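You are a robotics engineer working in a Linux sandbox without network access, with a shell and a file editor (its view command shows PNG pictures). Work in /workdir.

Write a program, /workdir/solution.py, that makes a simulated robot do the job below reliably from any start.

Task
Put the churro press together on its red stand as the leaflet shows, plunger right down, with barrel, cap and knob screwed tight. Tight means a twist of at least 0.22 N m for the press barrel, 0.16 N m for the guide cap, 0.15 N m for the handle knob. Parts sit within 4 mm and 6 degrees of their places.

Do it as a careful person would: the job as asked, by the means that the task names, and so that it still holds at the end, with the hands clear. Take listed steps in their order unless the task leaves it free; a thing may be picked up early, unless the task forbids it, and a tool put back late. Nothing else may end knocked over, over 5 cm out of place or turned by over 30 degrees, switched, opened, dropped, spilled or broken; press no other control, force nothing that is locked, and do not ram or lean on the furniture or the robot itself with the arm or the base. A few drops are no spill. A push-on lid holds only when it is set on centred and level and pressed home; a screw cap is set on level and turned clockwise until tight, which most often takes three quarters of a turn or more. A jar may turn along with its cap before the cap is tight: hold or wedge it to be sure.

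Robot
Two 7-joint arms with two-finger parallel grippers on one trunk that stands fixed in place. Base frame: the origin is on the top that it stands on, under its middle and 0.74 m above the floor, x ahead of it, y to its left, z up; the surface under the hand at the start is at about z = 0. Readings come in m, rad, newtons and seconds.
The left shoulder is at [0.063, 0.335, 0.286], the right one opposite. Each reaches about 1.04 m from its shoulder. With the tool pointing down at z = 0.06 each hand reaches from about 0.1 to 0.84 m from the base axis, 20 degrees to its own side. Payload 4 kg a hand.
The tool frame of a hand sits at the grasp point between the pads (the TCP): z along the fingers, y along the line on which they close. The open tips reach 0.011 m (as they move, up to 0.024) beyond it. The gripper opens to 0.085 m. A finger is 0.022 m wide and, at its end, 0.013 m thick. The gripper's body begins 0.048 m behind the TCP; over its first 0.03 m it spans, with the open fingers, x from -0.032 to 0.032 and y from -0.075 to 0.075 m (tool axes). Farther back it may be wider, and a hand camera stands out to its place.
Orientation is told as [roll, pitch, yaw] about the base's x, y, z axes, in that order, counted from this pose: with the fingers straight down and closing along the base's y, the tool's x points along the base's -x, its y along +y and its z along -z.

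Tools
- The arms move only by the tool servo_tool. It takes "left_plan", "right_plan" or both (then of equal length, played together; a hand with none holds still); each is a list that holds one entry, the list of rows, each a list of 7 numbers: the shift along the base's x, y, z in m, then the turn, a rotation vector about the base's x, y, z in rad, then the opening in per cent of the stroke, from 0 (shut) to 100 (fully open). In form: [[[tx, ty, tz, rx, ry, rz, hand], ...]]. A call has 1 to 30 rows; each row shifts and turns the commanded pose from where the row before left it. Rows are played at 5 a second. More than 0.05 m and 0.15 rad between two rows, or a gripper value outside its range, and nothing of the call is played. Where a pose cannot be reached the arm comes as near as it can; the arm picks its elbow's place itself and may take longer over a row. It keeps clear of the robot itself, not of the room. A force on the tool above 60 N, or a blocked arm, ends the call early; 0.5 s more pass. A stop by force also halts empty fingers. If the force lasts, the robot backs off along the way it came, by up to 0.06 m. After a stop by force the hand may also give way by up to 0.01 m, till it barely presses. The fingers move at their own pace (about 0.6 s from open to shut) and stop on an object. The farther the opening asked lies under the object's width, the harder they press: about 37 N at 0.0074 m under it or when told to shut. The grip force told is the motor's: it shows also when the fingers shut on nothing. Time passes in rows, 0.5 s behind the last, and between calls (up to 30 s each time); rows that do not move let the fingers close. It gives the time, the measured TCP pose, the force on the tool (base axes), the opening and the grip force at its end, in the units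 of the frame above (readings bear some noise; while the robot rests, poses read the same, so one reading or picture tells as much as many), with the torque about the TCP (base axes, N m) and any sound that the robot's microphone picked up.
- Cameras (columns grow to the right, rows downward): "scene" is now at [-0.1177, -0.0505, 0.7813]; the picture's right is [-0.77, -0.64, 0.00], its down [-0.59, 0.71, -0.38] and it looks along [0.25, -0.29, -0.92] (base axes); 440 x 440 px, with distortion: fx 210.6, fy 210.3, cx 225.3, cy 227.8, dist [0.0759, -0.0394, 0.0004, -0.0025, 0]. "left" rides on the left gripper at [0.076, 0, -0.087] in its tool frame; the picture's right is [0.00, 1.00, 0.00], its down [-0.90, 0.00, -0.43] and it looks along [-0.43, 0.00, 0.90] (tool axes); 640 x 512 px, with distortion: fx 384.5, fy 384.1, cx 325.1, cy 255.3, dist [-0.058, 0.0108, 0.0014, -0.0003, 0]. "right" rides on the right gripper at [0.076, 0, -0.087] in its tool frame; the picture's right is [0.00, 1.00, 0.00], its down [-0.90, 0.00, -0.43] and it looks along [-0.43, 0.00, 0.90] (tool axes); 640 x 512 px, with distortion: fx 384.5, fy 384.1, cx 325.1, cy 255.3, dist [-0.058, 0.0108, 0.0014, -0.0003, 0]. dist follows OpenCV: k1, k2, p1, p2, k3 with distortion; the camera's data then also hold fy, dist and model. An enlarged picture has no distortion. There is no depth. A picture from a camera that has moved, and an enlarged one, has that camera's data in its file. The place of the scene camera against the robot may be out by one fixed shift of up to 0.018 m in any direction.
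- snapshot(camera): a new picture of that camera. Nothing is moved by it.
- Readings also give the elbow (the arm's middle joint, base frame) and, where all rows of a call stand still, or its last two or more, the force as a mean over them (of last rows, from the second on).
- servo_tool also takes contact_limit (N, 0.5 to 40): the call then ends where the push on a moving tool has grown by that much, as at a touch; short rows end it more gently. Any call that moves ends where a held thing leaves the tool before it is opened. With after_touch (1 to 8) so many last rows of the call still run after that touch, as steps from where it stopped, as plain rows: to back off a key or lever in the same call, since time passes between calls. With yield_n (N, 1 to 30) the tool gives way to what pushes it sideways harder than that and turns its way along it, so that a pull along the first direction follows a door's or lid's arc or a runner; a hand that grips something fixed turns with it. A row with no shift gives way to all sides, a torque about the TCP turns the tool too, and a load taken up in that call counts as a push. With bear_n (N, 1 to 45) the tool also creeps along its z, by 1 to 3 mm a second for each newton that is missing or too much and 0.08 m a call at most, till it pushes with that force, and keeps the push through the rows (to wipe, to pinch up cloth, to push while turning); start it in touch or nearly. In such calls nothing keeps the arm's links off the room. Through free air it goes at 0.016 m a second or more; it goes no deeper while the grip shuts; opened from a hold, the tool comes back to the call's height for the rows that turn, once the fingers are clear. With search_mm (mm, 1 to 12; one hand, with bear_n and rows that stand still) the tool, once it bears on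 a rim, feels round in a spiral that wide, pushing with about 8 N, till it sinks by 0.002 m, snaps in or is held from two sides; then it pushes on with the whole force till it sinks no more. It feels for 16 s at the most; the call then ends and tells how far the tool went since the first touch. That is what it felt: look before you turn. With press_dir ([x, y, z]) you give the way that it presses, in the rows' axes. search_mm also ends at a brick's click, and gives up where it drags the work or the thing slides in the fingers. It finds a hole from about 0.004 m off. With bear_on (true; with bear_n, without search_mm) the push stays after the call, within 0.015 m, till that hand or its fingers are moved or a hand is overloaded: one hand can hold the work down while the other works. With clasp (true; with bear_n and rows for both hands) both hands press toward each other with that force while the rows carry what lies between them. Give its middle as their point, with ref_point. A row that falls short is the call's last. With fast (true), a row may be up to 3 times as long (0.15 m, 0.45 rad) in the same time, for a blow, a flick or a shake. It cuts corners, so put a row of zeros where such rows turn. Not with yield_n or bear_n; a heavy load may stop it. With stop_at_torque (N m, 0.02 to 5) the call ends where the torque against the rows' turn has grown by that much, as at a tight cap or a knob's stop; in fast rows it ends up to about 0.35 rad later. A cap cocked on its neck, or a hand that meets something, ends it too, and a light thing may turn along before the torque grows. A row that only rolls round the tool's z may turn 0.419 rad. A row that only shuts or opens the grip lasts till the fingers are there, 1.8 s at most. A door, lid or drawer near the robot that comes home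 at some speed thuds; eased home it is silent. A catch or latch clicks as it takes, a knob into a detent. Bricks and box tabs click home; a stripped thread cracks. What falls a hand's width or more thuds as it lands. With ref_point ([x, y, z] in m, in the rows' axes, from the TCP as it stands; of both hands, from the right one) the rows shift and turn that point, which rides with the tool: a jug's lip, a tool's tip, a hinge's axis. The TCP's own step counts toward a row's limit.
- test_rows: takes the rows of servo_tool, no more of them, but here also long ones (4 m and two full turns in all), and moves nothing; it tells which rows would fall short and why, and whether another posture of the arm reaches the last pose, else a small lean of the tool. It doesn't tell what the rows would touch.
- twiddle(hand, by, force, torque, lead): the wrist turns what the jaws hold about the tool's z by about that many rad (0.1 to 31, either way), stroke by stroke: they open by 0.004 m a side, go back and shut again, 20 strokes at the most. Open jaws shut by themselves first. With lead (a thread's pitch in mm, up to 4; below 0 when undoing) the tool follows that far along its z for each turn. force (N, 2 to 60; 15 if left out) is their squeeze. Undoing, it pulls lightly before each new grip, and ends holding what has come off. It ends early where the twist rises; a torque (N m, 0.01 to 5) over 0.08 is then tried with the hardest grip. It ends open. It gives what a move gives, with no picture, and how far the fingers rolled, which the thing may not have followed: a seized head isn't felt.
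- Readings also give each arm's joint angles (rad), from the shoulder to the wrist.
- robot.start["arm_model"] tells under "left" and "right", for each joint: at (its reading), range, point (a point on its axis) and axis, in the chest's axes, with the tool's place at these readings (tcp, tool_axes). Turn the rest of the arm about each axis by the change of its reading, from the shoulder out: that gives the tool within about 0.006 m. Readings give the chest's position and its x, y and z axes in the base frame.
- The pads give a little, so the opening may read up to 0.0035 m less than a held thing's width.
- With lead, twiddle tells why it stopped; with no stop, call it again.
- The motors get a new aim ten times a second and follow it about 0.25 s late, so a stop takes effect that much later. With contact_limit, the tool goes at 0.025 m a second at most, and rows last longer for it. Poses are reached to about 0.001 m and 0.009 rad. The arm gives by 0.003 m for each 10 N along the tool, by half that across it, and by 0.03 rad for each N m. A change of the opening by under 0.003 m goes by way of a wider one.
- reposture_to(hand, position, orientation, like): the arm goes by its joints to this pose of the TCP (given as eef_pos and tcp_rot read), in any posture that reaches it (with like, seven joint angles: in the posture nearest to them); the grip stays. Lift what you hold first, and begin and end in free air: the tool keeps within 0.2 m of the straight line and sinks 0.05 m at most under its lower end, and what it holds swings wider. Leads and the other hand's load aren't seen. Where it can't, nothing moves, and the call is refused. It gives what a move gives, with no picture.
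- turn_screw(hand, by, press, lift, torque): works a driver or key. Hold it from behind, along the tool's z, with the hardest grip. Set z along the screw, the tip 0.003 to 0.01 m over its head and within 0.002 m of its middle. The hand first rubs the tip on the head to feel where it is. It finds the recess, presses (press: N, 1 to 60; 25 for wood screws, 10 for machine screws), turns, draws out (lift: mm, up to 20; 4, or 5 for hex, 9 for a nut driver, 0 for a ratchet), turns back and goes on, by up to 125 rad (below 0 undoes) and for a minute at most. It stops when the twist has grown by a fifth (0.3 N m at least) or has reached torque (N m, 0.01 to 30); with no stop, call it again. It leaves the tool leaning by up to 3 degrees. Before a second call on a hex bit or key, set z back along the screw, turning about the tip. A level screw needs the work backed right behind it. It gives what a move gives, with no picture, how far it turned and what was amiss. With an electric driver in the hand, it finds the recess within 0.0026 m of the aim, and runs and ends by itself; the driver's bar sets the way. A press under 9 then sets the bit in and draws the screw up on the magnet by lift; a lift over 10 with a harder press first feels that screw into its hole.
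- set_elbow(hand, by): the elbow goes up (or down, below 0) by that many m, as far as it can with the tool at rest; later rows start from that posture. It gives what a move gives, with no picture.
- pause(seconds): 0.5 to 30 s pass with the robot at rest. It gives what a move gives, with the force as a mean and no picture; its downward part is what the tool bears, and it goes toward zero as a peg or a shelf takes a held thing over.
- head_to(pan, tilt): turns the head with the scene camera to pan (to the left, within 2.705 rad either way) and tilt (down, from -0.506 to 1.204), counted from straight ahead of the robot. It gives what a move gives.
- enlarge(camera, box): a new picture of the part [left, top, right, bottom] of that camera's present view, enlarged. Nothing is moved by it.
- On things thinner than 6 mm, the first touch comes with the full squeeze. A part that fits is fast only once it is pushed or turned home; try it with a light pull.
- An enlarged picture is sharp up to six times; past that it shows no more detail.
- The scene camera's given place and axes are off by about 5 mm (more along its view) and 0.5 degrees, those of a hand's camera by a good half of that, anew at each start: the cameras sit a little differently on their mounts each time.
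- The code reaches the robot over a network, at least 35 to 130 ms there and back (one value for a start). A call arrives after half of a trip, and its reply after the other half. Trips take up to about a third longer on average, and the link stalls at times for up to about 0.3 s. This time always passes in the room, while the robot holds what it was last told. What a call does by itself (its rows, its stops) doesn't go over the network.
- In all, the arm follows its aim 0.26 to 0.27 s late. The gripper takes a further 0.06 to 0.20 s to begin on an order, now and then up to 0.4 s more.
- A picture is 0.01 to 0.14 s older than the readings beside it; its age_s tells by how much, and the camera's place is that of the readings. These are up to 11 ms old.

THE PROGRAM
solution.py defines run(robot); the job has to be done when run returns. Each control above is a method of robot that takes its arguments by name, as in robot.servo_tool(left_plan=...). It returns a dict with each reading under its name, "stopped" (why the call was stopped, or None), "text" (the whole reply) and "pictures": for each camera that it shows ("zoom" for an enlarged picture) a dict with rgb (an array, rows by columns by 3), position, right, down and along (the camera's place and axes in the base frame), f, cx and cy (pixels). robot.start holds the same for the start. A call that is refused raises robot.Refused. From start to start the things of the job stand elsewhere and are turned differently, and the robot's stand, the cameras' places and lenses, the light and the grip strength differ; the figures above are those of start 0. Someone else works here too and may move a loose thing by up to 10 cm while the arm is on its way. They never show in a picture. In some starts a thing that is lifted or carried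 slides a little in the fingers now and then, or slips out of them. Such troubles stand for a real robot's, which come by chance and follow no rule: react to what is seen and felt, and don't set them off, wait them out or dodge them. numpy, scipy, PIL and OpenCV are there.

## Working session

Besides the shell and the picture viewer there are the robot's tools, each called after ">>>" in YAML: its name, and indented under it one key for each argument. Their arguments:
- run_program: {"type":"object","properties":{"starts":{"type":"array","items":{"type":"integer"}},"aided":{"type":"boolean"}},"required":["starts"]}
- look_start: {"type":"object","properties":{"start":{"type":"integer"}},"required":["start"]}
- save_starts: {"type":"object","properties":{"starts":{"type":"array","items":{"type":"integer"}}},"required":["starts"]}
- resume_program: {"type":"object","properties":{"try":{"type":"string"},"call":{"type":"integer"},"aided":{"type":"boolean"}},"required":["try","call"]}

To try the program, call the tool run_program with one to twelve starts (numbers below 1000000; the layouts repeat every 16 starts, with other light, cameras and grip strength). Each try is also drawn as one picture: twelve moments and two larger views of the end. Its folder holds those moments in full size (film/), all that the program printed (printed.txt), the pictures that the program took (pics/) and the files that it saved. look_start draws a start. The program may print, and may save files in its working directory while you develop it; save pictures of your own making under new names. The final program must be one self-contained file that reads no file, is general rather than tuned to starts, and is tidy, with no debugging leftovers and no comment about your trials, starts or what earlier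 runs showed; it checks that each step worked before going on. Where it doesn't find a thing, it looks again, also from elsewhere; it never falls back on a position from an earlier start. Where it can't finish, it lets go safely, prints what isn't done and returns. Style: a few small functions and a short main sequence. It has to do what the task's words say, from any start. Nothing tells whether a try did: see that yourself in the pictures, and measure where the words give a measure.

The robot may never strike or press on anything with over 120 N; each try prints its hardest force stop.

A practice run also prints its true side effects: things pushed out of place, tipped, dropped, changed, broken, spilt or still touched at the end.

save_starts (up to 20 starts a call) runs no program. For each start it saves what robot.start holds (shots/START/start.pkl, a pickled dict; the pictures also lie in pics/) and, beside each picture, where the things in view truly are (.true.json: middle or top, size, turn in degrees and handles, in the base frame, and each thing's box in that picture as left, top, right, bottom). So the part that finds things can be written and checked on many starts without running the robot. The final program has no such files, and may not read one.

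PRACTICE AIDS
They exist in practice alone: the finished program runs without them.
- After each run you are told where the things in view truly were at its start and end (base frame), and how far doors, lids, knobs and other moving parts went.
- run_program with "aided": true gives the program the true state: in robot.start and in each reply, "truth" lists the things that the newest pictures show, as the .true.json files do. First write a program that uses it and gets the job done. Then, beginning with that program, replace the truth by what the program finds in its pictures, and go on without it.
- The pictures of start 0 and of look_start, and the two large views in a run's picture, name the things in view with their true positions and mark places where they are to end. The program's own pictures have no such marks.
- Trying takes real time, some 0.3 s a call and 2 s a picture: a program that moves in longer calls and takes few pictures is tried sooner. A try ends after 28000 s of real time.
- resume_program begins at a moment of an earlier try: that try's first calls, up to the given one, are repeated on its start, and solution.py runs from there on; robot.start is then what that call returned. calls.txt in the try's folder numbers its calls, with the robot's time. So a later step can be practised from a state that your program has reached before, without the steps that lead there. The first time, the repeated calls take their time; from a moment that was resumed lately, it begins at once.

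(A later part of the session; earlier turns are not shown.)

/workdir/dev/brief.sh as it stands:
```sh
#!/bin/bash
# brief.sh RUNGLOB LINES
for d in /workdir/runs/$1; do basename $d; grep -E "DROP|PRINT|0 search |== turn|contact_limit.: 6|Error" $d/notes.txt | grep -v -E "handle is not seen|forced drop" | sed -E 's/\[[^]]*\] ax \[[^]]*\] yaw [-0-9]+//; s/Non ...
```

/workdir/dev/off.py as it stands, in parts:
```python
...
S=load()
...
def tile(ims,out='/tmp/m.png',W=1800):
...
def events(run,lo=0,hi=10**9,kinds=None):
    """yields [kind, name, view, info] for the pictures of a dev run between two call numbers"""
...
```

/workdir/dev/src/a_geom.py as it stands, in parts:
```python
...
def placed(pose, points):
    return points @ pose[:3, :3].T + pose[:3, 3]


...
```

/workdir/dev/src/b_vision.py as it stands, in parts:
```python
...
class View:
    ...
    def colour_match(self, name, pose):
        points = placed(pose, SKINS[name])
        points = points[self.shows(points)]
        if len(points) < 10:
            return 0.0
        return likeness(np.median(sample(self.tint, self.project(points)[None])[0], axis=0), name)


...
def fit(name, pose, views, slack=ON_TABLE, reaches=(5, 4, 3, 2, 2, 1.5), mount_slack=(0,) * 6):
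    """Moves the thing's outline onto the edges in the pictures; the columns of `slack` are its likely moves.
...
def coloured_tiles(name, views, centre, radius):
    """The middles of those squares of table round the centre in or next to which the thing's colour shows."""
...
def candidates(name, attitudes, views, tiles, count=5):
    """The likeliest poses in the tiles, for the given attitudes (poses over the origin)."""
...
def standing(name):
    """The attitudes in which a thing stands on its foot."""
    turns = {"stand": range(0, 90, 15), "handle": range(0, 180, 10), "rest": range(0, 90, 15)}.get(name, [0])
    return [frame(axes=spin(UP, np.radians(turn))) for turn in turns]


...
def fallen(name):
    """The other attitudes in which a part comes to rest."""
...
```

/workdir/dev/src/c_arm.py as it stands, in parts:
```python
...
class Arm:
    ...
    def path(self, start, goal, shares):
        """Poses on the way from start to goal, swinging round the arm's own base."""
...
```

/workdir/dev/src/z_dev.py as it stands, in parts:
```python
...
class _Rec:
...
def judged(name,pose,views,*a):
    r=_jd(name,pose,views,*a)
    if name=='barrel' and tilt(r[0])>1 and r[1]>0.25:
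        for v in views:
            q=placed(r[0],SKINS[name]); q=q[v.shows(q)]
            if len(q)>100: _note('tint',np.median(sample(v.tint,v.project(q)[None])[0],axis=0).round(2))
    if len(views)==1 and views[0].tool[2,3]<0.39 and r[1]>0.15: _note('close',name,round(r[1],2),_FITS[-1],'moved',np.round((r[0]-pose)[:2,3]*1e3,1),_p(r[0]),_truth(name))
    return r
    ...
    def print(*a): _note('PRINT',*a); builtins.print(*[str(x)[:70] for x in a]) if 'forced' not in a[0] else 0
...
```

```bash
cd /workdir; dev/brief.sh '038_start21[0134]' 30
```

```text
038_start210
47 DROP nozzle [0.2602, -0.3673, 0.1834] 0.0
90 search nozzle  tilt 180 mid [ 286. -272.   24.] 
90 == turn nozzle from tilt 180 slant 5 to  tilt 180 end slant 5 cpu 52
138 search nozzle  tilt 180 mid [ 360. -539.   24.] 
138 == turn nozzle from tilt 180 slant 50 to  tilt 63 end slant 67 cpu 70
186 search nozzle  tilt 63 mid [ 362. -185.   21.] 
186 == turn nozzle from tilt 63 slant 30 to  tilt 0 end slant 33 cpu 88
234 search nozzle  tilt 0 mid [ 358. -542.   24.] 
248 PRINT nozzle:  in row 6 : LEFT
291 search nozzle  tilt 0 mid [ 357. -542.   24.] 
339 DROP barrel [0.222, -0.3417, 0.2661] 0.0
382 search barrel  tilt 90 mid [ 145. -428.   27.] 
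382 == turn barrel from tilt 90 slant 37 to  tilt 0 end slant 55 cpu 150
395 PRINT barrel:  in row 6 : LEFT
440 search barrel  tilt 90 mid [ 157. -440.   27.] 
440 == turn barrel from tilt 90 slant 40 to  tilt 0 end slant 50 cpu 173
447 PRINT barrel: the hand touched something on its way down to the barrel
479 search barrel  tilt 90 mid [ 157. -441.   27.] 
479 == turn barrel from tilt 90 slant 37 to  tilt 0 end slant 55 cpu 194
530 search barrel  tilt 0 mid [ 356. -546.   57.] 
625 == turn barrel from tilt 180 slant 65 to  tilt 90 end slant 25 cpu 235
631 PRINT barrel: the right hand does not reach [ 0.207 -0.297  0.187]
637 PRINT barrel: the right hand does not reach [ 0.334 -0.275  0.4  ]
643 PRINT barrel: the right hand does not reach [ 0.334 -0.275  0.4  ]
652 PRINT barrel: the right hand does not reach [-0.002 -0.685  0.4  ]
722 == turn barrel from tilt 180 slant 65 to  tilt 90 end slant 25 cpu 255
726 PRINT barrel:  in row 6 : the arm was blocked (forearm on something outside); the commanded pose is now the measured one
732 PRINT barrel: the right hand does not reach [ 0.334 -0.275  0.4  ]
738 PRINT barrel: the right hand does not reach [ 0.334 -0.275  0.4  ]
747 PRINT barrel: the right hand does not reach [-0.002 -0.685  0.4  ]
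038_start211
49 DROP nozzle [0.2099, -0.7192, 0.1465] 0.0
92 search nozzle  tilt 63 mid [ 230. -753.   21.] 
92 == turn nozzle from tilt 63 slant 30 to  tilt 0 end slant 33 cpu 42
108 PRINT nozzle:  in row 19 : LEFT
151 search nozzle  tilt 63 mid [  65. -727.   21.] 
151 == turn nozzle from tilt 63 slant 5 to  tilt 0 end slant 68 cpu 61
163 PRINT nozzle:  : LEFT
205 search nozzle  tilt 0 mid [ 308. -579.   24.] 
253 DROP barrel [0.0163, -0.642, 0.1709] 0.0
395 PRINT not done: barrel, plunger, cap, handle, knob (the barrel is nowhere to be seen)
038_start213
49 DROP nozzle [0.1874, -0.6422, 0.1779] 0.0001
92 search nozzle  tilt 180 mid [ 104. -704.   24.] 
92 == turn nozzle from tilt 180 slant 50 to  tilt 75 end slant 55 cpu 42
142 search nozzle  tilt 63 mid [ 315. -577.   21.] 
142 == turn nozzle from tilt 63 slant 30 to  tilt 0 end slant 33 cpu 58
188 search nozzle  tilt 0 mid [ 311. -578.   24.] 
236 PRINT barrel:  in row 6 : LEFT
277 search barrel  tilt 0 mid [  -0. -721.   57.] 
292 DROP barrel [0.0653, -0.6809, 0.2081] 0.0002
332 search barrel  tilt 0 mid [  30. -705.   57.] 
424 DROP plunger [0.1567, -0.5546, 0.3994] 0.0001
485 search plunger  tilt 79 mid [ -69. -802.   47.] 
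485 == turn plunger from tilt 79 slant 15 to  tilt 0 end slant 69 cpu 197
492 PRINT plunger: the hand touched something on its way down to the plunger
544 search plunger  tilt 78 mid [ -65. -804.   52.] 
544 == turn plunger from tilt 78 slant 15 to  tilt 0 end slant 68 cpu 260
553 PRINT plunger: the fingers are 0 mm apart, so the plunger is not held properly
701 PRINT not done: plunger, cap, handle, knob (the plunger is nowhere to be seen)
038_start214
86 DROP barrel [0.1911, -0.4049, 0.2207] 0.0
127 search barrel  tilt 90 mid [  72. -452.   27.] 
127 == turn barrel from tilt 90 slant 24 to  tilt 90 end slant 0 cpu 48
142 PRINT barrel:  : LEFT
185 search barrel  tilt 90 mid [ 136. -507.   27.] 
185 == turn barrel from tilt 90 slant 30 to  tilt 0 end slant 60 cpu 70
237 search barrel  tilt 0 mid [300. -59.  57.] 
331 DROP plunger [0.2022, -0.2588, 0.3934] 0.0
374 search plunger  tilt 97 mid [ 143. -115.   14.] 
374 == turn plunger from tilt 97 slant 30 to  tilt 0 end slant 67 cpu 132
426 search plunger  tilt 0 mid [298. -58.  83.] 
476 DROP cap [0.2172, -0.2956, 0.3789] 0.0
519 search cap  tilt 0 mid [ 338. -240.   14.] 
608 DROP handle [0.355, -0.4032, 0.1983] 0.0
652 search handle  tilt 0 mid [ 352. -403.   10.] 
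718 DROP knob [0.2331, -0.2362, 0.2777] 0.0001
761 search knob  tilt 180 mid [ 286. -376.   14.] 
761 PRINT knob: there is no room to grip the knob
793 search knob  tilt 180 mid [ 286. -376.   14.] 
793 PRINT knob: there is no room to grip the knob
825 search knob  tilt 180 mid [ 286. -376.   14.] 
825 PRINT knob: there is no room to grip the knob
857 search knob  tilt 180 mid [ 286. -376.   14.] 
857 PRINT knob: there is no room to grip the knob
889 search knob  tilt 180 mid [ 286. -376.   14.] 
889 PRINT knob: there is no room to grip the knob
921 search knob  tilt 180 mid [ 286. -376.   14.] 
921 PRINT knob: there is no room to grip the knob
953 search knob  tilt 180 mid [ 286. -376.   14.] 
953 PRINT knob: there is no room to grip the knob
```

```bash
cd /workdir; grep -n -v -E " find | tint " runs/038_start210/notes.txt | cut -c1-260 | sed -n 28,90p
```

```text
62: 186    0.0 no direct grasp nozzle
63: 186    0.0 == turn nozzle from tilt 63 slant 30 to [ 358.6 -540.     0. ] ax [0. 0.] yaw -35 tilt 0 end slant 33 cpu 88
64: 191    0.0 close nozzle 0.64 [0.65] moved [-0.5  0.4] [ 370.9 -204.1    9.9] ax [-23.4  45.4] yaw -153 None
65: 193  433.3    . servo_tool {'contact_limit': 4}  [ 356.8 -175.8   29.3] F [-0.5, -0.5, -0.1] w 0.0713  []
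66: 195  435.7 grabbed nozzle 0.0515
67: 201  463.6    . servo_tool {'contact_limit': 4}  [ 360.2 -537.7   48.6] F [0.8, 1.0, -1.9] w 0.0521  []
68: 202  465.4    . servo_tool {'contact_limit': 4}  [ 360.5 -537.8   41.3] F [-0.1, 1.2, 0.6] w 0.0521  ['stopped in row 6 (right hand): TOUCH']
73: 234    0.0 search nozzle [ 358.1 -541.6    0. ] ax [0. 0.] yaw 0 tilt 0 mid [ 358. -542.   24.] None
74: 234    0.0 == grasp nozzle [ 358.1 -541.6    0. ] ax [0. 0.] yaw 0 slant 16 lean 16 turn 0 room 48 26
75: 237    0.0 close nozzle 0.7 [0.7] moved [-0.  -0.3] [ 358.1 -541.9    0. ] ax [0. 0.] yaw 0 None
76: 239  533.7    . servo_tool {'contact_limit': 4}  [ 358.8 -542.9   59. ] F [0.7, 0.2, -0.5] w 0.0638  []
77: 244  538.6 grabbed nozzle 0.0456
78: 247    0.0 hold nozzle moved [ 0.  -0.1  0.7] [ 0.  0. -0.] sup [[0.63], [0.64]] w 0.0456 [ 358.  -541.7   -0.7] ax [-0. -0.] yaw 0 None
79: 248  541.8    . servo_tool {}  [ 359.8 -542.6  131. ] F [-0.9, -0.1, 0.2] w 0.0  ['stopped in row 6 (right hand): the held thing left the tool']
80: 248  541.8 PRINT nozzle: a move was stopped: stopped in row 6 (right hand): the held thing left the tool; the commanded pose is now the measured one
81: 249  543.3    . pause {}  [ 359.7 -542.6  130.9] F [0.6, -0.5, -0.1] w 0.0  []
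82: 260    0.0 placed nozzle False [0.21]  None
87: 291    0.0 search nozzle [ 356.9 -542.2    0. ] ax [0. 0.] yaw 0 tilt 0 mid [ 357. -542.   24.] None
88: 291    0.0 == grasp nozzle [ 356.9 -542.2    0. ] ax [0. 0.] yaw 0 slant 16 lean 16 turn 0 room 48 26
89: 294    0.0 close nozzle 0.68 [0.69] moved [ 0.2 -0.3] [ 357.1 -542.5    0. ] ax [0. 0.] yaw 0 None
90: 296  631.9    . servo_tool {'contact_limit': 4}  [ 358.4 -543.7   59.4] F [0.6, 0.8, 0.3] w 0.0634  []
91: 298  634.3 grabbed nozzle 0.0452
92: 301    0.0 hold nozzle moved [-0.4 -0.   0.7] [ 0.  0. -0.] sup [[0.63], [0.63]] w 0.0452 [ 356.6 -542.2   -0.5] ax [-0. -0.] yaw 0 None
93: 307    0.0 hold nozzle moved [-0.1  0.   0.1] [-0.  0.  0.] sup [[0.59], [0.59]] w 0.0452 [ 208.7 -300.1  121.2] ax [-0.2 -0.1] yaw 47 None
94: 309  647.0    . pause {}  [ 211.  -299.7  181.9] F [0.1, 0.8, -1.6] w 0.0452  []
95: 310  649.0    . servo_tool {'contact_limit': 4}  [ 211.4 -299.8  162.7] F [-0.2, -0.8, -0.5] w 0.0452  []
96: 314  658.0    . servo_tool {'contact_limit': 4}  [ 211.9 -298.7  120.1] F [-0.3, 0.8, 1.6] w 0.0452  ['stopped in row 30 (right hand): TOUCH']
97: 314  658.0 lower nozzle True [ 209.2 -299.3   58.9] ax [0.2 0.2] yaw 47 off [0.5 0.7]
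98: 319    0.0 placed nozzle True [0.76] [ 208.8 -300.    56. ] ax [0.1 0.2] yaw 47 None
99: 324    0.0 == grasp barrel [ 166.1 -492.9    0. ] ax [0. 0.] yaw 0 slant 8 lean 8 turn 0 room 50 50
100: 327    0.0 close barrel 0.57 [0.58] moved [ 0.2 -0.1] [ 166.2 -493.     0. ] ax [0. 0.] yaw 0 None
101: 329  677.4    . servo_tool {'contact_limit': 4}  [ 166.7 -493.   101.1] F [-0.1, 0.1, 0.2] w 0.0724  []
102: 334  682.2 grabbed barrel 0.0536
103: 337    0.0 hold barrel moved [-0.1 -0.3  0.6] [ 0.1 -0.1 -0. ] sup [[0.3], [0.19]] w 0.0536 [ 165.8 -492.8   -0.5] ax [-0.  -0.1] yaw 0 None
104: 339  691.1 DROP barrel [0.222, -0.3417, 0.2661] 0.0
105: 339  691.1 PRINT barrel: a move was stopped: forced drop
106: 340  692.7    . pause {}  [ 222.  -341.7  266.1] F [0.0, 0.5, -0.5] w 0.0  []
107: 351    0.0 placed barrel False [0.12]  None
175: 382    0.0 search barrel [ 100.  -462.5   27. ] ax [45.5 34.9] yaw 127 tilt 90 mid [ 145. -428.   27.] None
176: 382    0.0 no direct grasp barrel
177: 382    0.0 == turn barrel from tilt 90 slant 37 to [ 358.6 -540.     0. ] ax [-0. -0.] yaw -47 tilt 0 end slant 55 cpu 150
179: 387    0.0 close barrel 0.42 [0.61] moved [ 0.1 -0.3] [ 100.1 -462.8   27. ] ax [45.4 34.9] yaw 128 None
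180: 389  790.6    . servo_tool {'contact_limit': 4}  [ 176.1 -405.9   32.1] F [-1.1, -0.8, -0.4] w 0.0723  []
181: 394  795.4 grabbed barrel 0.0539
182: 395  797.5    . servo_tool {}  [ 175.1 -405.6  101.6] F [-0.1, 0.0, 0.6] w 0.0  ['stopped in row 6 (right hand): the held thing left the tool']
183: 395  797.5 PRINT barrel: a move was stopped: stopped in row 6 (right hand): the held thing left the tool; the commanded pose is now the measured one
184: 396  799.1    . pause {}  [ 174.9 -405.6  101.6] F [0.1, 0.2, -0.1] w 0.0  []
185: 409    0.0 placed barrel False [0.11]  None
226: 440    0.0 search barrel [ 112.1 -475.6   27. ] ax [45.2 35.3] yaw 128 tilt 90 mid [ 157. -440.   27.] None
227: 440    0.0 no direct grasp barrel
228: 440    0.0 == turn barrel from tilt 90 slant 40 to [ 358.6 -540.     0. ] ax [-0. -0.] yaw -35 tilt 0 end slant 50 cpu 173
230: 445    0.0 close barrel 0.36 [0.53] moved [0.1 0.2] [ 112.1 -475.4   27. ] ax [45.2 35.2] yaw 128 None
231: 447  901.2    . servo_tool {'contact_limit': 4}  [ 159.8 -439.4   34.9] F [-0.3, 0.2, -0.6] w 0.0719  ['stopped in row 13 (right hand): TOUCH']
232: 447  901.2 PRINT barrel: the hand touched something on its way down to the barrel
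233: 448  902.8    . pause {}  [ 159.9 -439.5   34.9] F [0.2, 1.7, 0.2] w 0.0719  []
274: 479    0.0 search barrel [ 112.3 -475.8   27. ] ax [45.1 35.3] yaw 128 tilt 90 mid [ 157. -441.   27.] None
275: 479    0.0 no direct grasp barrel
276: 479    0.0 == turn barrel from tilt 90 slant 37 to [ 358.6 -540.     0. ] ax [-0. -0.] yaw -47 tilt 0 end slant 55 cpu 194
278: 484    0.0 close barrel 0.43 [0.63] moved [-0.2 -0.1] [ 112.1 -475.9   27. ] ax [45.2 35.3] yaw 128 None
279: 486  982.9    . servo_tool {'contact_limit': 4}  [ 188.  -419.5   32.3] F [-0.5, 0.7, -0.6] w 0.072  []
280: 491  987.5 grabbed barrel 0.0541
281: 497 1015.0    . servo_tool {'contact_limit': 4}  [ 361.8 -534.9  105.2] F [-1.3, -0.1, -0.7] w 0.0536  []
282: 498 1016.8    . servo_tool {'contact_limit': 4}  [ 362.4 -535.    97.8] F [-0.1, 0.5, 1.1] w 0.0536  ['stopped in row 6 (right hand): TOUCH']
```

```bash
cd /workdir; grep -n -v -E " find | tint " runs/038_start210/notes.txt | cut -c1-260 | sed -n 91,135p; sed -n 620,660p runs/038_start210/calls.txt | cut -c1-220
```

```text
287: 530    0.0 search barrel [ 355.6 -545.5    0. ] ax [0. 0.] yaw -0 tilt 0 mid [ 356. -546.   57.] None
288: 530    0.0 == grasp barrel [ 355.6 -545.5    0. ] ax [0. 0.] yaw -0 slant 0 lean 0 turn 0 room 50 41
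289: 533    0.0 close barrel 0.62 [0.63] moved [-0.2  0. ] [ 355.4 -545.5    0. ] ax [0. 0.] yaw -0 None
290: 535 1088.2    . servo_tool {'contact_limit': 4}  [ 355.3 -545.8   99.2] F [-0.1, -0.1, -0.1] w 0.0725  []
291: 540 1093.1 grabbed barrel 0.0535
292: 543    0.0 hold barrel moved [-1.2  0.   0.6] [ 0.1  0.1 -0. ] sup [[0.28], [0.25]] w 0.0535 [ 354.7 -544.6   -0.7] ax [-0.1 -0. ] yaw -0 None
293: 549    0.0 hold barrel moved [ 0.5  0.  -0. ] [-0.3  0.1  0. ] sup [[0.31], [0.21]] w 0.0535 [ 208.2 -299.6  163.8] ax [0.2 0.2] yaw 47 None
294: 551 1106.7    . pause {}  [ 210.1 -299.9  262.9] F [0.1, -0.6, -1.8] w 0.0535  []
295: 552 1110.9    . servo_tool {'contact_limit': 4}  [ 209.6 -300.4  211.3] F [0.6, 0.1, -1.4] w 0.0535  []
296: 557 1117.3    . servo_tool {'contact_limit': 4}  [ 208.5 -298.7  191.7] F [-0.1, -1.3, -1.1] w 0.0535  []
297: 557 1117.3 lower barrel True [ 208.4 -299.4   91.3] ax [-0.5  0.3] yaw 47 off [-0.2  0.6]
298: 562    0.0 placed barrel True [0.45] [ 208.9 -299.4   94.5] ax [-0.5 -0.1] yaw 47 None
299: 570 1140.0    . twiddle {} 2.601 [ 208.9 -299.   195.4] F [-0.8, 0.4, -1.2] w 0.0675 None []
300: 572 1152.0    . twiddle {} 2.601 [ 208.9 -299.9  193.9] F [-1.1, 0.0, 0.2] w 0.0678 None []
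301: 578 1167.1    . twiddle {} 2.601 [ 208.7 -299.7  193.9] F [0.4, -0.7, 0.1] w 0.068 None []
302: 584 1182.3    . twiddle {} 2.601 [ 208.1 -300.1  193.1] F [0.4, -0.6, 0.1] w 0.0677 None []
303: 588 1195.9    . twiddle {} 2.601 [ 208.  -300.5  192.2] F [0.9, -0.3, 0.3] w 0.0683 None []
304: 594 1211.1    . twiddle {} 2.601 [ 208.1 -300.3  190.3] F [1.4, -0.1, 1.0] w 0.0681 None []
305: 599 1225.8    . twiddle {} 2.601 [ 208.5 -300.3  190.1] F [-0.1, -0.1, -0.9] w 0.068 None []
306: 605 1240.9    . twiddle {} 2.601 [ 208.3 -299.5  191. ] F [-1.0, 0.0, 0.1] w 0.0684 None []
307: 607 1253.0    . twiddle {} 2.601 [ 207.8 -299.   190. ] F [0.5, 0.2, -0.2] w 0.0678 None []
308: 609 1264.9    . twiddle {} 2.601 [ 208.4 -299.4  190.5] F [0.9, 0.0, -0.4] w 0.0683 None []
309: 611 1276.9    . twiddle {} 2.601 [ 208.3 -299.3  190.2] F [0.1, 0.3, 0.2] w 0.068 None []
310: 617 1292.1    . twiddle {} 2.601 [ 209.  -299.9  190.3] F [-0.2, 0.0, 0.2] w 0.0676 None []
311: 623 1307.2    . twiddle {} 2.601 [ 208.7 -300.1  190.1] F [0.3, 0.0, 0.2] w 0.0682 None []
312: 625 1310.8 screwed barrel 33.8
313: 625 1310.8 == turn barrel from tilt 180 slant 65 to [344.2  23.4  27. ] ax [ 15.  -55.3] yaw 15 tilt 90 end slant 25 cpu 235
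314: 626 1332.0 REFUSED reposture_to it found no way there; nothing moved
315: 629 1345.5    . servo_tool {}  [ 207.8 -297.6  260.3] F [0.7, 0.1, 0.0] w 0.0726  ["right hand out of reach, approached as far as the arm can: row 5 (row 5: the arm would meet the robot's body; short by 0.009 m and 0.0 rad)"]
316: 630 1346.3    . servo_tool {}  [ 207.8 -297.5  260.8] F [0.3, -0.8, -0.5] w 0.0726  ["right hand out of reach, approached as far as the arm can: row 1 (row 1: the arm would meet the robot's body; short by 0.018 m and 0.0 rad)"]
317: 631 1347.1    . servo_tool {}  [ 207.8 -297.5  260.8] F [-0.8, -0.2, 0.3] w 0.0726  ["right hand out of reach, approached as far as the arm can: row 1 (row 1: the arm would meet the robot's body; short by 0.019 m and 0.0 rad)"]
318: 631 1347.1 PRINT barrel: the right hand does not reach [ 0.207 -0.297  0.187]
319: 632 1348.7    . pause {}  [ 207.8 -297.5  260.8] F [0.7, 1.0, 0.5] w 0.0726  []
320: 635 1354.3    . servo_tool {}  [ 244.2 -291.9  352. ] F [1.2, -0.4, -0.1] w 0.085  ['right hand out of reach, approached as far as the arm can: row 10 (row 10: joint 6, 7 at its end (1 is at the shoulder); short by 0.011 m and 0.14 rad)']
321: 636 1355.3    . servo_tool {}  [ 244.  -293.1  353.1] F [0.5, 0.2, -0.4] w 0.085  ['right hand out of reach, approached as far as the arm can: row 2 (row 2: joint 6, 7 at its end (1 is at the shoulder); short by 0.004 m and 0.035 rad)']
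322: 637 1356.3    . servo_tool {}  [ 243.9 -294.7  352.8] F [-0.4, -0.1, 0.3] w 0.085  ['right hand out of reach, approached as far as the arm can: row 2 (row 2: joint 6, 7 at its end (1 is at the shoulder); short by 0.005 m and 0.035 rad)']
323: 637 1356.3 PRINT barrel: the right hand does not reach [ 0.334 -0.275  0.4  ]
324: 638 1357.9    . pause {}  [ 243.9 -294.7  352.8] F [-0.8, 0.5, 0.2] w 0.085  []
325: 641 1361.7    . servo_tool {}  [ 243.3 -297.5  399.7] F [0.9, 0.3, 0.0] w 0.085  ['right hand out of reach, approached as far as the arm can: row 3 (row 3: joint 6, 7 at its end (1 is at the shoulder); short by 0.004 m and 0.052 rad)']
326: 642 1362.7    . servo_tool {}  [ 242.7 -298.2  399.7] F [0.1, -0.6, 0.8] w 0.085  ['right hand out of reach, approached as far as the arm can: row 2 (row 2: joint 6, 7 at its end (1 is at the shoulder); short by 0.004 m and 0.035 rad)']
327: 643 1363.7    . servo_tool {}  [ 242.6 -300.2  399.7] F [0.0, -1.0, -0.2] w 0.085  ['right hand out of reach, approached as far as the arm can: row 2 (row 2: joint 6, 7 at its end (1 is at the shoulder); short by 0.004 m and 0.035 rad)']
328: 643 1363.7 PRINT barrel: the right hand does not reach [ 0.334 -0.275  0.4  ]
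329: 644 1365.3    . pause {}  [ 242.6 -300.1  399.7] F [0.2, 0.6, -0.2] w 0.085  []
330: 647 1368.5    . servo_tool {}  [ 243.2 -304.   399.7] F [0.9, 0.3, 0.0] w 0.085  ['right hand out of reach, approached as far as the arm can: row 3 (row 3: joint 6, 7 at its end (1 is at the shoulder); short by 0.003 m and 0.035 rad)']
331: 649 1371.9    . servo_tool {}  [ 205.9 -321.1  400. ] F [-0.3, 0.7, 0.2] w 0.085  ['right hand out of reach, approached as far as the arm can: row 5 (row 5: joint 6, 7 at its end (1 is at the shoulder); short by 0.004 m and 0.035 rad)']
620 1348.7 s pause
621 1349.9 s servo_tool
622 1351.7 s servo_tool
623 1354.3 s servo_tool
624 1355.3 s servo_tool
625 1356.3 s servo_tool
626 1357.9 s pause
627 1359.1 s servo_tool
628 1360.5 s servo_tool
629 1361.7 s servo_tool
630 1362.7 s servo_tool
631 1363.7 s servo_tool
632 1365.3 s pause
633 1366.5 s servo_tool
634 1367.3 s servo_tool
635 1368.5 s servo_tool
636 1370.3 s servo_tool
637 1371.9 s servo_tool
638 1373.3 s servo_tool
639 1374.9 s servo_tool
640 1375.7 s servo_tool
641 1377.3 s pause
642 1378.5 s servo_tool
643 1379.2 s servo_tool
644 1380.0 s servo_tool
645 1389.6 s reposture_to
646 1391.2 s servo_tool
647 1392.0 s servo_tool
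648 1392.1 s snapshot
649 1395.7 s servo_tool
650 1397.5 s servo_tool
651 1398.3 s servo_tool
652 1399.1 s servo_tool
653 1399.9 s servo_tool
654 1400.7 s servo_tool
655 1409.5 s twiddle
656 1412.7 s servo_tool
657 1413.5 s servo_tool
658 1414.2 s servo_tool
659 1415.0 s servo_tool
660 1415.8 s servo_tool
```

View /workdir/runs/038_start210/film.png

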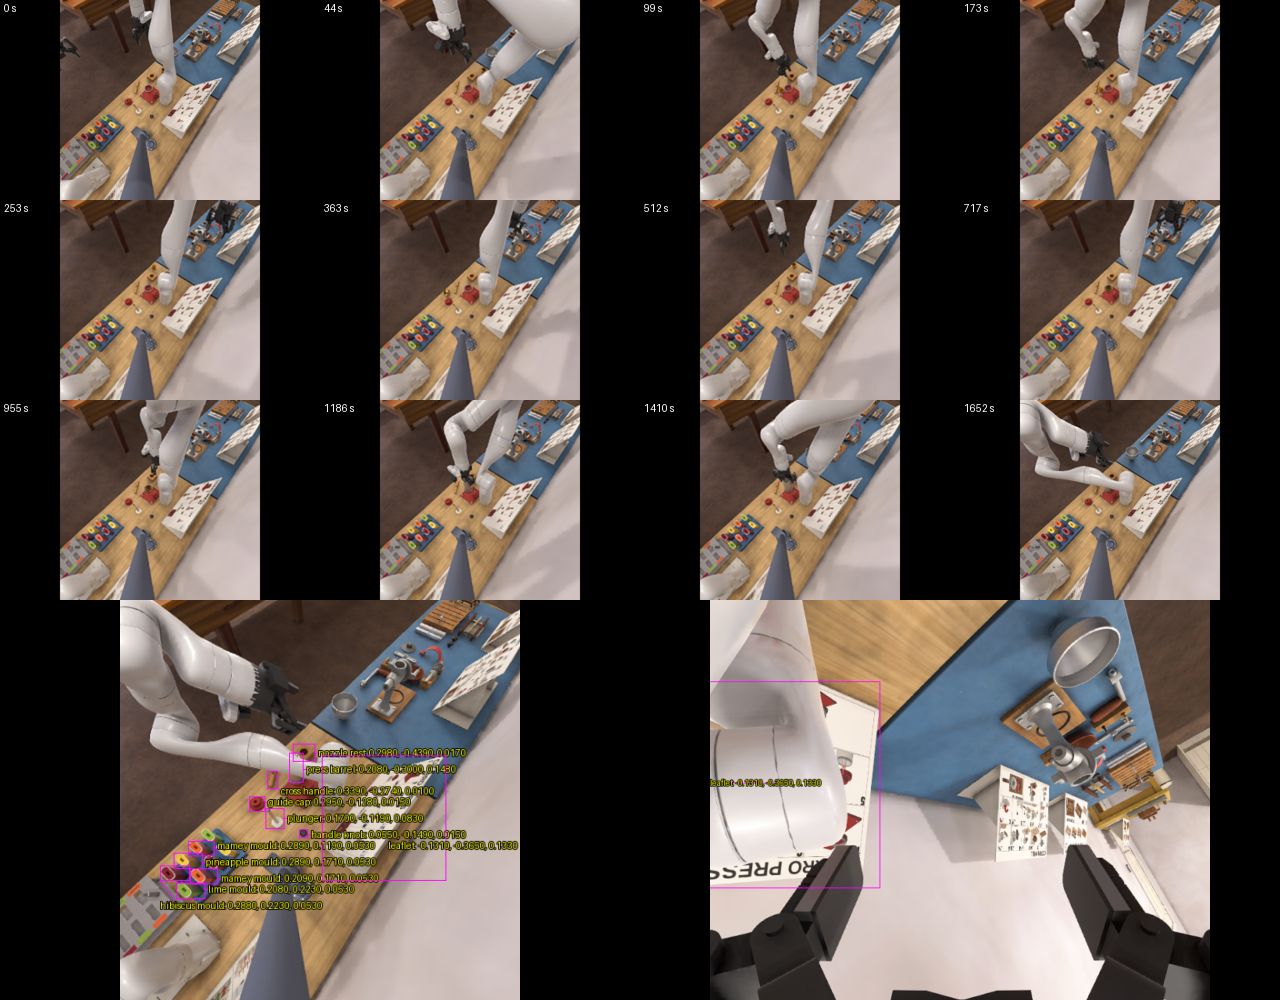

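View /workdir/runs/038_start211/film.png

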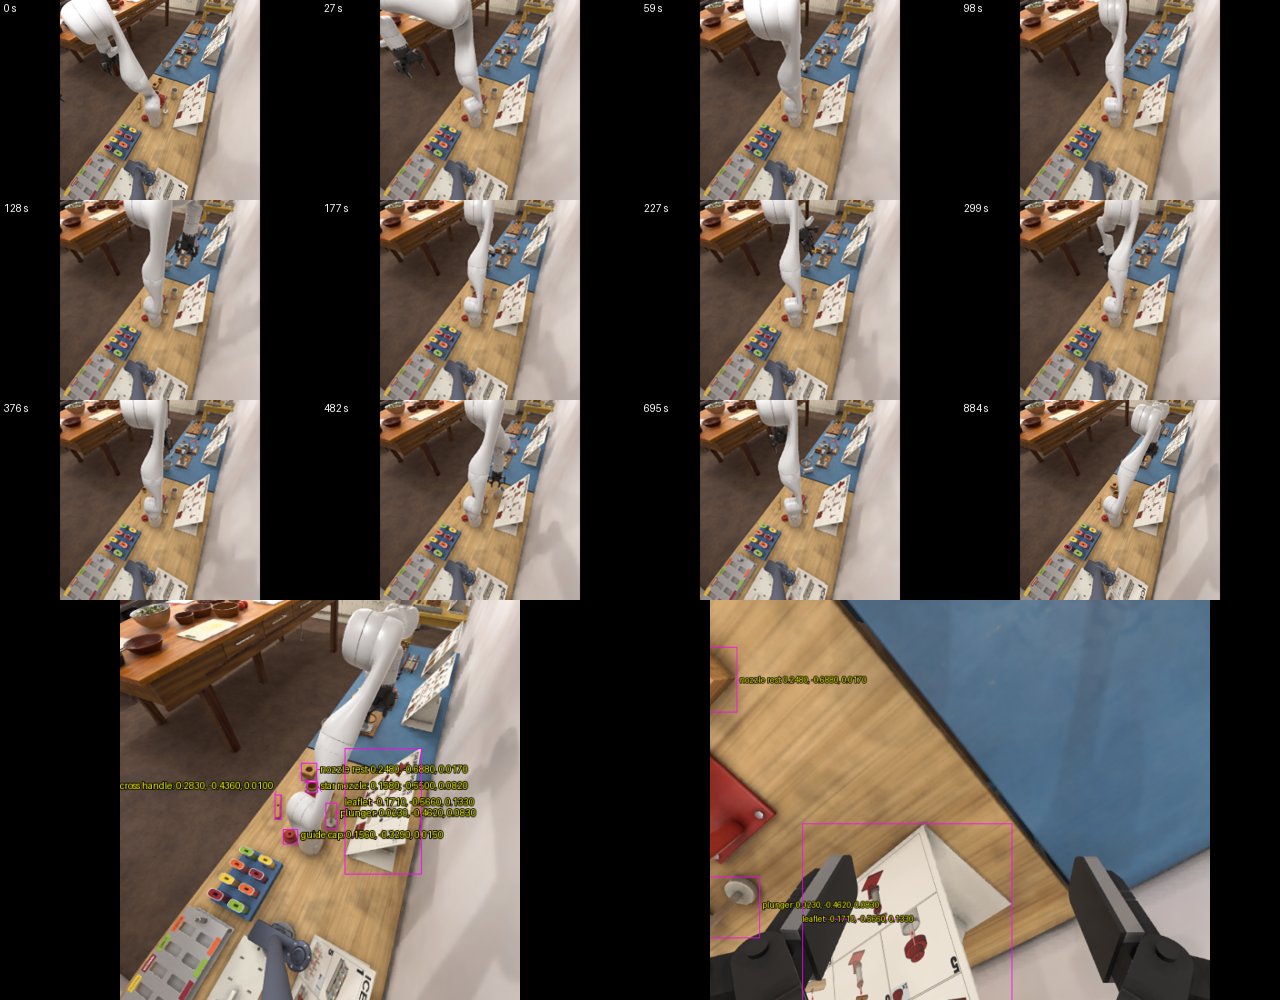

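```bash
cd /workdir; grep -n -v -E " tint " runs/038_start211/notes.txt | cut -c1-200 | tail -32; cat dev/off.py
```

```text
102: 328    0.0 find barrel 0.2 ('[   9.5 -283.3   27. ] ax [ 40.8 -40.2] yaw 45', 90)
103: 328    0.0 find barrel 0.2 ('[  10.9 -281.8   28.6] ax [ 41. -40.] yaw 46', 91)
104: 328    0.0 find barrel 0.2 ('[  10.2 -282.7   27. ] ax [ 40.6 -40.5] yaw 45', 90)
105: 328    0.0 find barrel 0.2 ('[   9.7 -283.2   27.6] ax [ 40.6 -40.4] yaw 45', 91)
106: 328    0.0 find barrel 0.22 ('[  57.  -330.2  110.9] ax [36.9 -4.9] yaw 86', 140)
107: 349    0.0 find barrel 0.22 ('[  -8.3 -325.9   27. ] ax [57.1 -4.6] yaw 85', 90)
108: 349    0.0 find barrel 0.18 ('[  52.9 -306.7    1.3] ax [ 0.7 -0.1] yaw -0', 1)
109: 349    0.0 find barrel 0.22 ('[  -8.4 -326.2   27. ] ax [57.1 -4.3] yaw 86', 90)
110: 349    0.0 find barrel 0.22 ('[  -8.7 -326.2   29. ] ax [57.2 -2.8] yaw 87', 93)
111: 349    0.0 find barrel 0.23 ('[  39.4 -316.5  113.9] ax [-1.3 -1.3] yaw -0', 178)
112: 370    0.0 find barrel 0.22 ('[  -4.6 -307.2   27. ] ax [ 53.5 -20.6] yaw 69', 90)
113: 370    0.0 find barrel 0.21 ('[  18.6 -275.    27.7] ax [ 32.7 -47. ] yaw 35', 92)
114: 370    0.0 find barrel 0.23 ('[  -4.  -305.9   27. ] ax [ 53.2 -21.2] yaw 68', 90)
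115: 370    0.0 find barrel 0.22 ('[  -4.2 -306.1   29. ] ax [ 53.3 -21.1] yaw 68', 91)
122: 370    0.0 find barrel 0.25 ('[  75.8 -343.5  116.3] ax [-0.2  0.1] yaw -0', 180)
123: 391    0.0 find barrel 0.23 ('[ -88.9 -761.2   27. ] ax [ -0.1 -57.3] yaw -0', 90)
124: 391    0.0 find barrel 0.22 ('[ -89.  -761.2   27.6] ax [ -0.2 -57.3] yaw -0', 91)
125: 395    0.0 find barrel 0.13 ('[ -92.7 -763.4   27. ] ax [  2.2 -57.3] yaw 2', 90)
126: 395    0.0 find barrel 0.15 ('[-115.9 -763.1   30.3] ax [ -0.5 -57.3] yaw -1', 91)
127: 395    0.0 close barrel 0.19 [0.36] moved [-0.8 -0.1] [-155.4 -786.    69.6] ax [54.6 11.7] yaw 102 None
129: 395    0.0 close barrel 0.26 [0.42] moved [-4.3 -0.4] [-137.2 -766.4   77.4] ax [ -0.8 -55.6] yaw -1 None
130: 395    0.0 close barrel 0.19 [0.36] moved [-2.3  4.3] [ -45.6 -762.7   44.5] ax [-54.8 -11.5] yaw -78 None
131: 395    0.0 close barrel 0.21 [0.38] moved [-5.6 10.3] [-152.1 -787.6   72.7] ax [54.7 11.6] yaw 102 None
132: 395    0.0 close barrel 0.23 [0.41] moved [-1.9  1.1] [-130.8 -760.9   56.3] ax [ -0.9 -55.6] yaw -1 None
134: 395    0.0 close barrel 0.27 [0.42] moved [-8.1  3.1] [-121.  -770.8   94.5] ax [ -0.5 -55.5] yaw -1 None
135: 395    0.0 close barrel 0.23 [0.41] moved [-1.4  0.6] [ -70.3 -769.4   48.9] ax [ -0.8 -56. ] yaw -1 None
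136: 395    0.0 close barrel 0.2 [0.37] moved [-4.2  6.7] [-157.4 -788.1   72.8] ax [48.2 18.7] yaw 111 None
137: 395    0.0 find barrel 0.27 ('[-121.  -770.8   94.5] ax [ -0.5 -55.5] yaw -1', 104)
138: 395    0.0 PRINT not done: barrel, plunger, cap, handle, knob (the barrel is nowhere to be seen)
139: 396  880.6    . pause {}  [   5.5 -890.5  200. ] F [-0.2, 0.4, -0.5] w 0.0851  []
140: 398  883.7 min elbow x -0.0332
141: 398  883.7 end cpu 283
import sys,pickle,glob,time,numpy as np,cv2,os
def load():
    g={'__name__':'sol'}
    import types; m=types.ModuleType('sol'); sys.modules['sol']=m
    for f in sorted(glob.glob('/workdir/dev/src/[a-y]_*.py')): exec(compile(open(f).read(),f,'exec'),m.__dict__)
    return m
S=load()
NAMES={'star nozzle':'nozzle','press barrel':'barrel','plunger':'plunger','guide cap':'cap','cross handle':'handle','handle knob':'knob','nozzle rest':'rest'}
from scipy.spatial.transform import Rotation as Rot
def toolT(r,h='right'): return S.frame(r[h+'_eef_pos'],Rot.from_euler('xyz',r[h+'_tcp_rot']).as_matrix()@np.diag([-1.,1,-1]))
def views_of(run,h='right',m=None):
    L=pickle.load(open(glob.glob(f'/workdir/runs/{run}*/log.pkl')[0],'rb')); mount=S.Camera(); V=[];T={};last=None
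    if m is not None: mount.mount=m
    for n,k,r in L:
        if h+'_eef_pos' in r: last=r
        for t in r.get('truth',[]): T.setdefault(NAMES.get(t['name'],t['name']),t)
        if h in r.get('pictures',{}) and last is not None:
            v=S.View(r['pictures'][h],toolT(last,h),last[h+'_width'],mount); v.truth={NAMES.get(t['name'],t['name']):t for t in r.get('truth',[])}; V.append(v)
    return V,T
def tpose(t): return S.frame([t['centre'][0],t['centre'][1],t['foot_top_z'][0]],S.spin(S.UP,np.radians(t['yaw'])))
def draw(v,things,scale=2,box=None):
    im=v.rgb.copy(); im[v.clear==0]=im[v.clear==0]//2+np.array([0,60,0],np.uint8)
    im=cv2.resize(im,None,fx=scale,fy=scale,interpolation=cv2.INTER_CUBIC); allp=[]
    for name,pose in things:
        P,uv,_=v.outline(name,pose,0.003); allp.append(uv)
        for u in ((uv+.5)*scale-.5):
            if abs(u).max()<1e4: cv2.circle(im,tuple(int(x*16) for x in u),14,(0,255,255),-1,cv2.LINE_AA,4)
    if box:
        c=(np.vstack(allp).min(0)+np.vstack(allp).max(0))/2*scale
        im=cv2.getRectSubPix(im,(box,box),(float(c[0]),float(c[1])))
    return im
def tile(ims,out='/tmp/m.png',W=1800):
    rows=[[]];w=0
    for i in ims:
        if w+i.shape[1]>W and rows[-1]: rows.append([]);w=0
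        rows[-1].append(i);w+=i.shape[1]
    H=sum(max(i.shape[0] for i in r) for r in rows); M=np.zeros((H,max(sum(i.shape[1] for i in r) for r in rows),3),np.uint8);y=0
    for r in rows:
        x=0
        for i in r: M[y:y+i.shape[0],x:x+i.shape[1]]=i;x+=i.shape[1]
        y+=max(i.shape[0] for i in r)
    cv2.imwrite(out,M[...,::-1])
RUNS=[os.path.basename(d) for d in sorted(glob.glob('/workdir/runs/018*')+glob.glob('/workdir/runs/020*'))]
def ring_of(T):
    y=T['rest']['centre'][1]; return np.array([0.158,-0.55,0]) if y<-0.6 else np.array([0.208,-0.25 if y>-0.4 else -0.30,0])
def calibrated(run):
    pose,m=pickle.load(open('/workdir/dev/cal.pkl','rb'))[run]; V,T=views_of(run,m=m)
    return V,T,pose
def events(run,lo=0,hi=10**9,kinds=None):
    """yields [kind, name, view, info] for the pictures of a dev run between two call numbers"""
    L=pickle.load(open(glob.glob(f'/workdir/runs/{run}*/log.pkl')[0],'rb')); cam=S.Camera(); last=None; first=True
    for n,k,r in L:
        if n=='mount': cam.mount=r['mount']; stand=r['stand']
    for i,(n,k,r) in enumerate(L):
        if 'right_eef_pos' in r: last=r
        if n=='snapshot':
            nxt=next((x for x in L[i+1:i+3] if x[0] in('hold','placed','snapshot')),('look',))
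            kind=nxt[0] if nxt[0] in('hold','placed') else 'look'
            want=lo<=i<=hi and (kinds is None or kind in kinds)
            if not(want or cam.wood is None): continue
            v=S.View(r['pictures']['right'],toolT(last),last['right_width'],cam); v.truth={NAMES.get(t['name'],t['name']):t for t in r.get('truth',[])}; v.i=i; v.width=last['right_width']; v.stand=stand
            if not want: continue
            if kind=='look': yield ['look',None,v,None]
            else:
                info=nxt[2]; v.fixed=[(S.SHAPES[a],p) for a,p in info['press'].items() if a!=info['name']]
                yield [kind,info['name'],v,info]
```

```bash
cd /workdir/dev; cat > /tmp/v1.py <<'E'
import sys; sys.path.insert(0,'/workdir/dev')
from off import *
ims=[]
for k,n,v,i in events(sys.argv[1],int(sys.argv[2]),int(sys.argv[3])):
    im=cv2.resize(v.rgb,None,fx=0.6,fy=0.6,interpolation=cv2.INTER_AREA); cv2.putText(im,str(v.i),(5,20),0,0.6,(255,255,0),2); ims.append(im)
tile(ims[:20],W=1600)
E
OMP_NUM_THREADS=1 timeout 300 python3 /tmp/v1.py 038_start211 250 312
```

```text
(no output)
```

View /tmp/m.png

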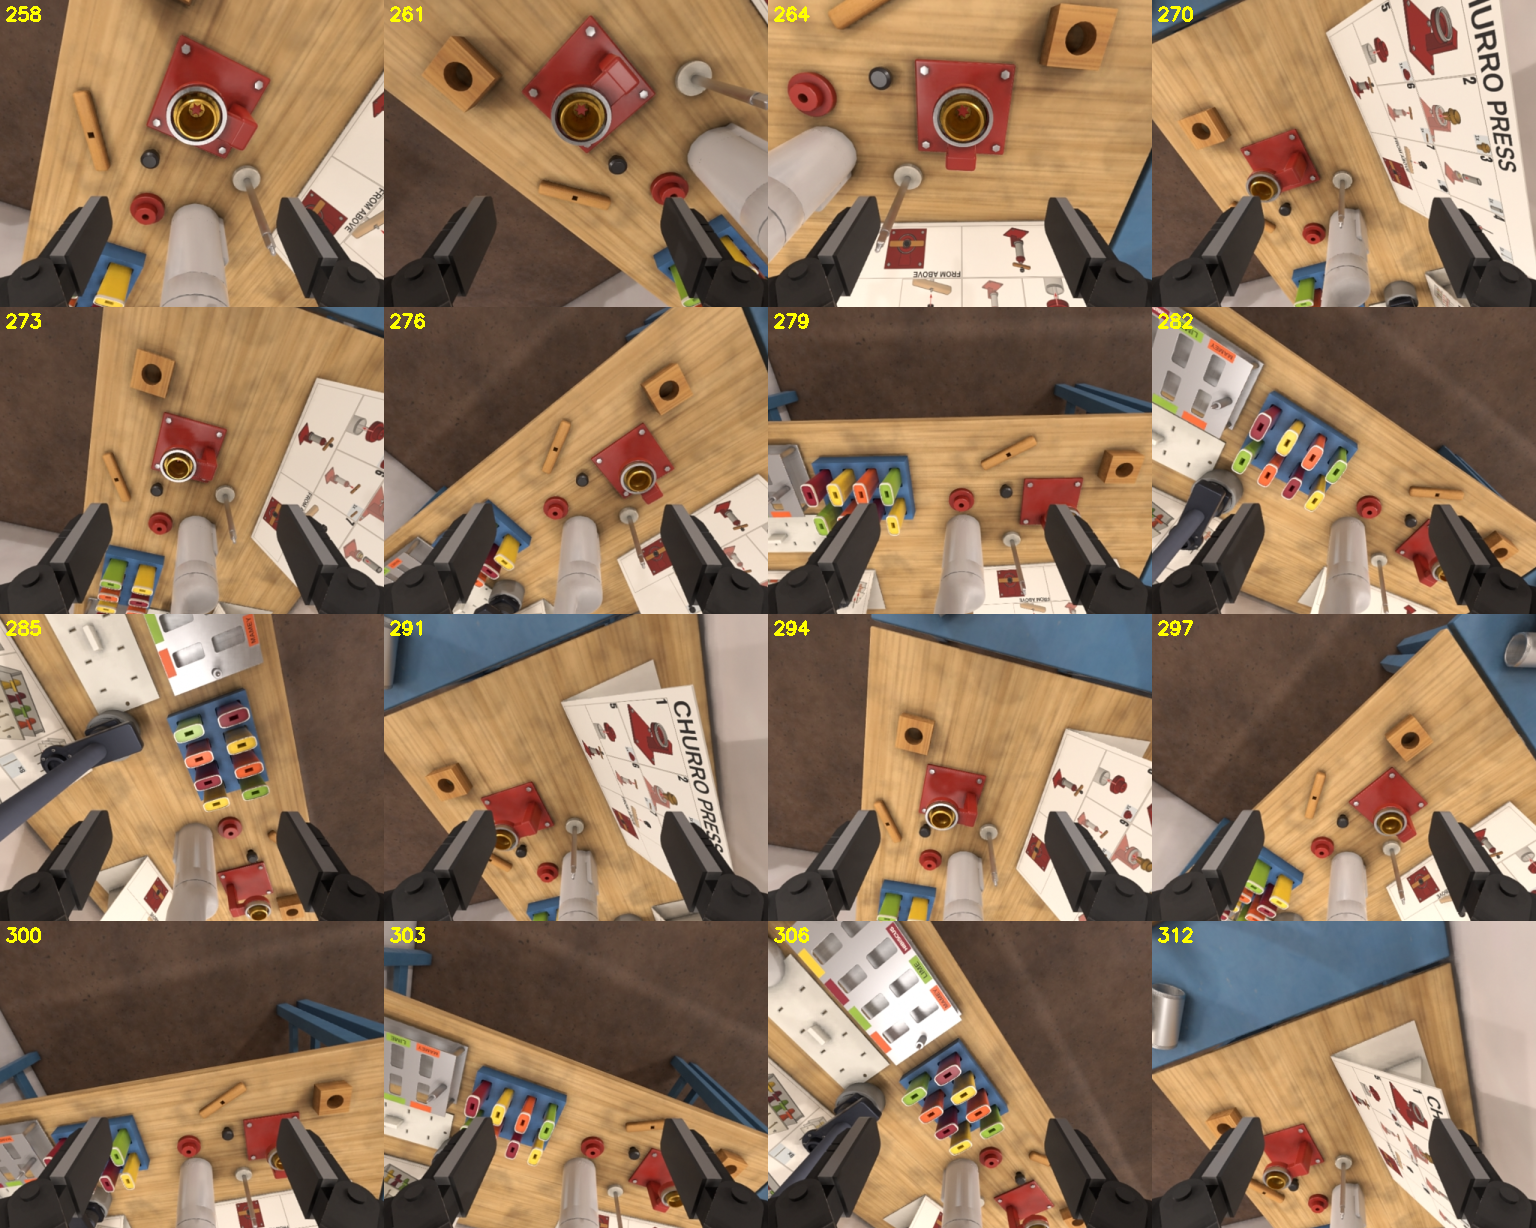

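```bash
cd /workdir/dev; OMP_NUM_THREADS=1 timeout 300 python3 /tmp/v1.py 038_start211 312 322; cat > /tmp/t1.py <<'E'
import sys; sys.path.insert(0,'/workdir/dev')
from off import *
V=[v for k,n,v,i in events('038_start211',310,328)]
print([v.i for v in V])
for v in V[:3]: print(v.tool[:3,3].round(3))
st=V[0].stand
att=S.standing('barrel')+S.fallen('barrel')
t=S.coloured_tiles('barrel',V,st[:3,3],0.5); print(len(t), t[t[:,1]<-0.85].round(2))
for c in S.candidates('barrel',att,V,t[t[:,1]<-0.85],5):
    p,s=S.judged('barrel',c,V); print(S.placed(p,np.array([0,0,.057])).round(3),round(s,2),S.fit('barrel',p,V)[1].round(2),[round(float(v.colour_match('barrel',p)),2) for v in V])
E
OMP_NUM_THREADS=1 timeout 300 python3 /tmp/t1.py
```

```text
[312, 315, 318, 321, 324, 327]
[-0.131 -0.857  0.4  ]
[ 0.156 -0.882  0.4  ]
[ 0.421 -0.758  0.4  ]
91 [[ 0.16 -1.03  0.  ]
 [ 0.16 -0.93  0.  ]
 [ 0.25 -1.03  0.  ]
 [ 0.25 -0.93  0.  ]
 [ 0.35 -1.03  0.  ]
 [ 0.35 -0.93  0.  ]
 [ 0.45 -0.93  0.  ]
 [ 0.54 -0.93  0.  ]]
[ 0.212 -0.962  0.027] 0.3 [0.56 0.51 0.51 0.   0.   0.  ] [0.27, 0.34, 0.34, 0.0, 0.0, 0.0]
[ 0.217 -0.966  0.027] 0.17 [0.29 0.24 0.3  0.   0.   0.  ] [0.32, 0.36, 0.37, 0.0, 0.0, 0.0]
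[ 0.205 -0.957  0.027] 0.11 [0.25 0.17 0.22 0.   0.   0.  ] [0.27, 0.32, 0.29, 0.0, 0.0, 0.0]
[ 0.2   -0.952  0.027] 0.09 [0.23 0.22 0.14 0.   0.   0.  ] [0.18, 0.3, 0.28, 0.0, 0.0, 0.0]
[ 0.222 -0.967  0.027] 0.11 [0.2  0.15 0.2  0.   0.   0.  ] [0.29, 0.33, 0.35, 0.0, 0.0, 0.0]
```

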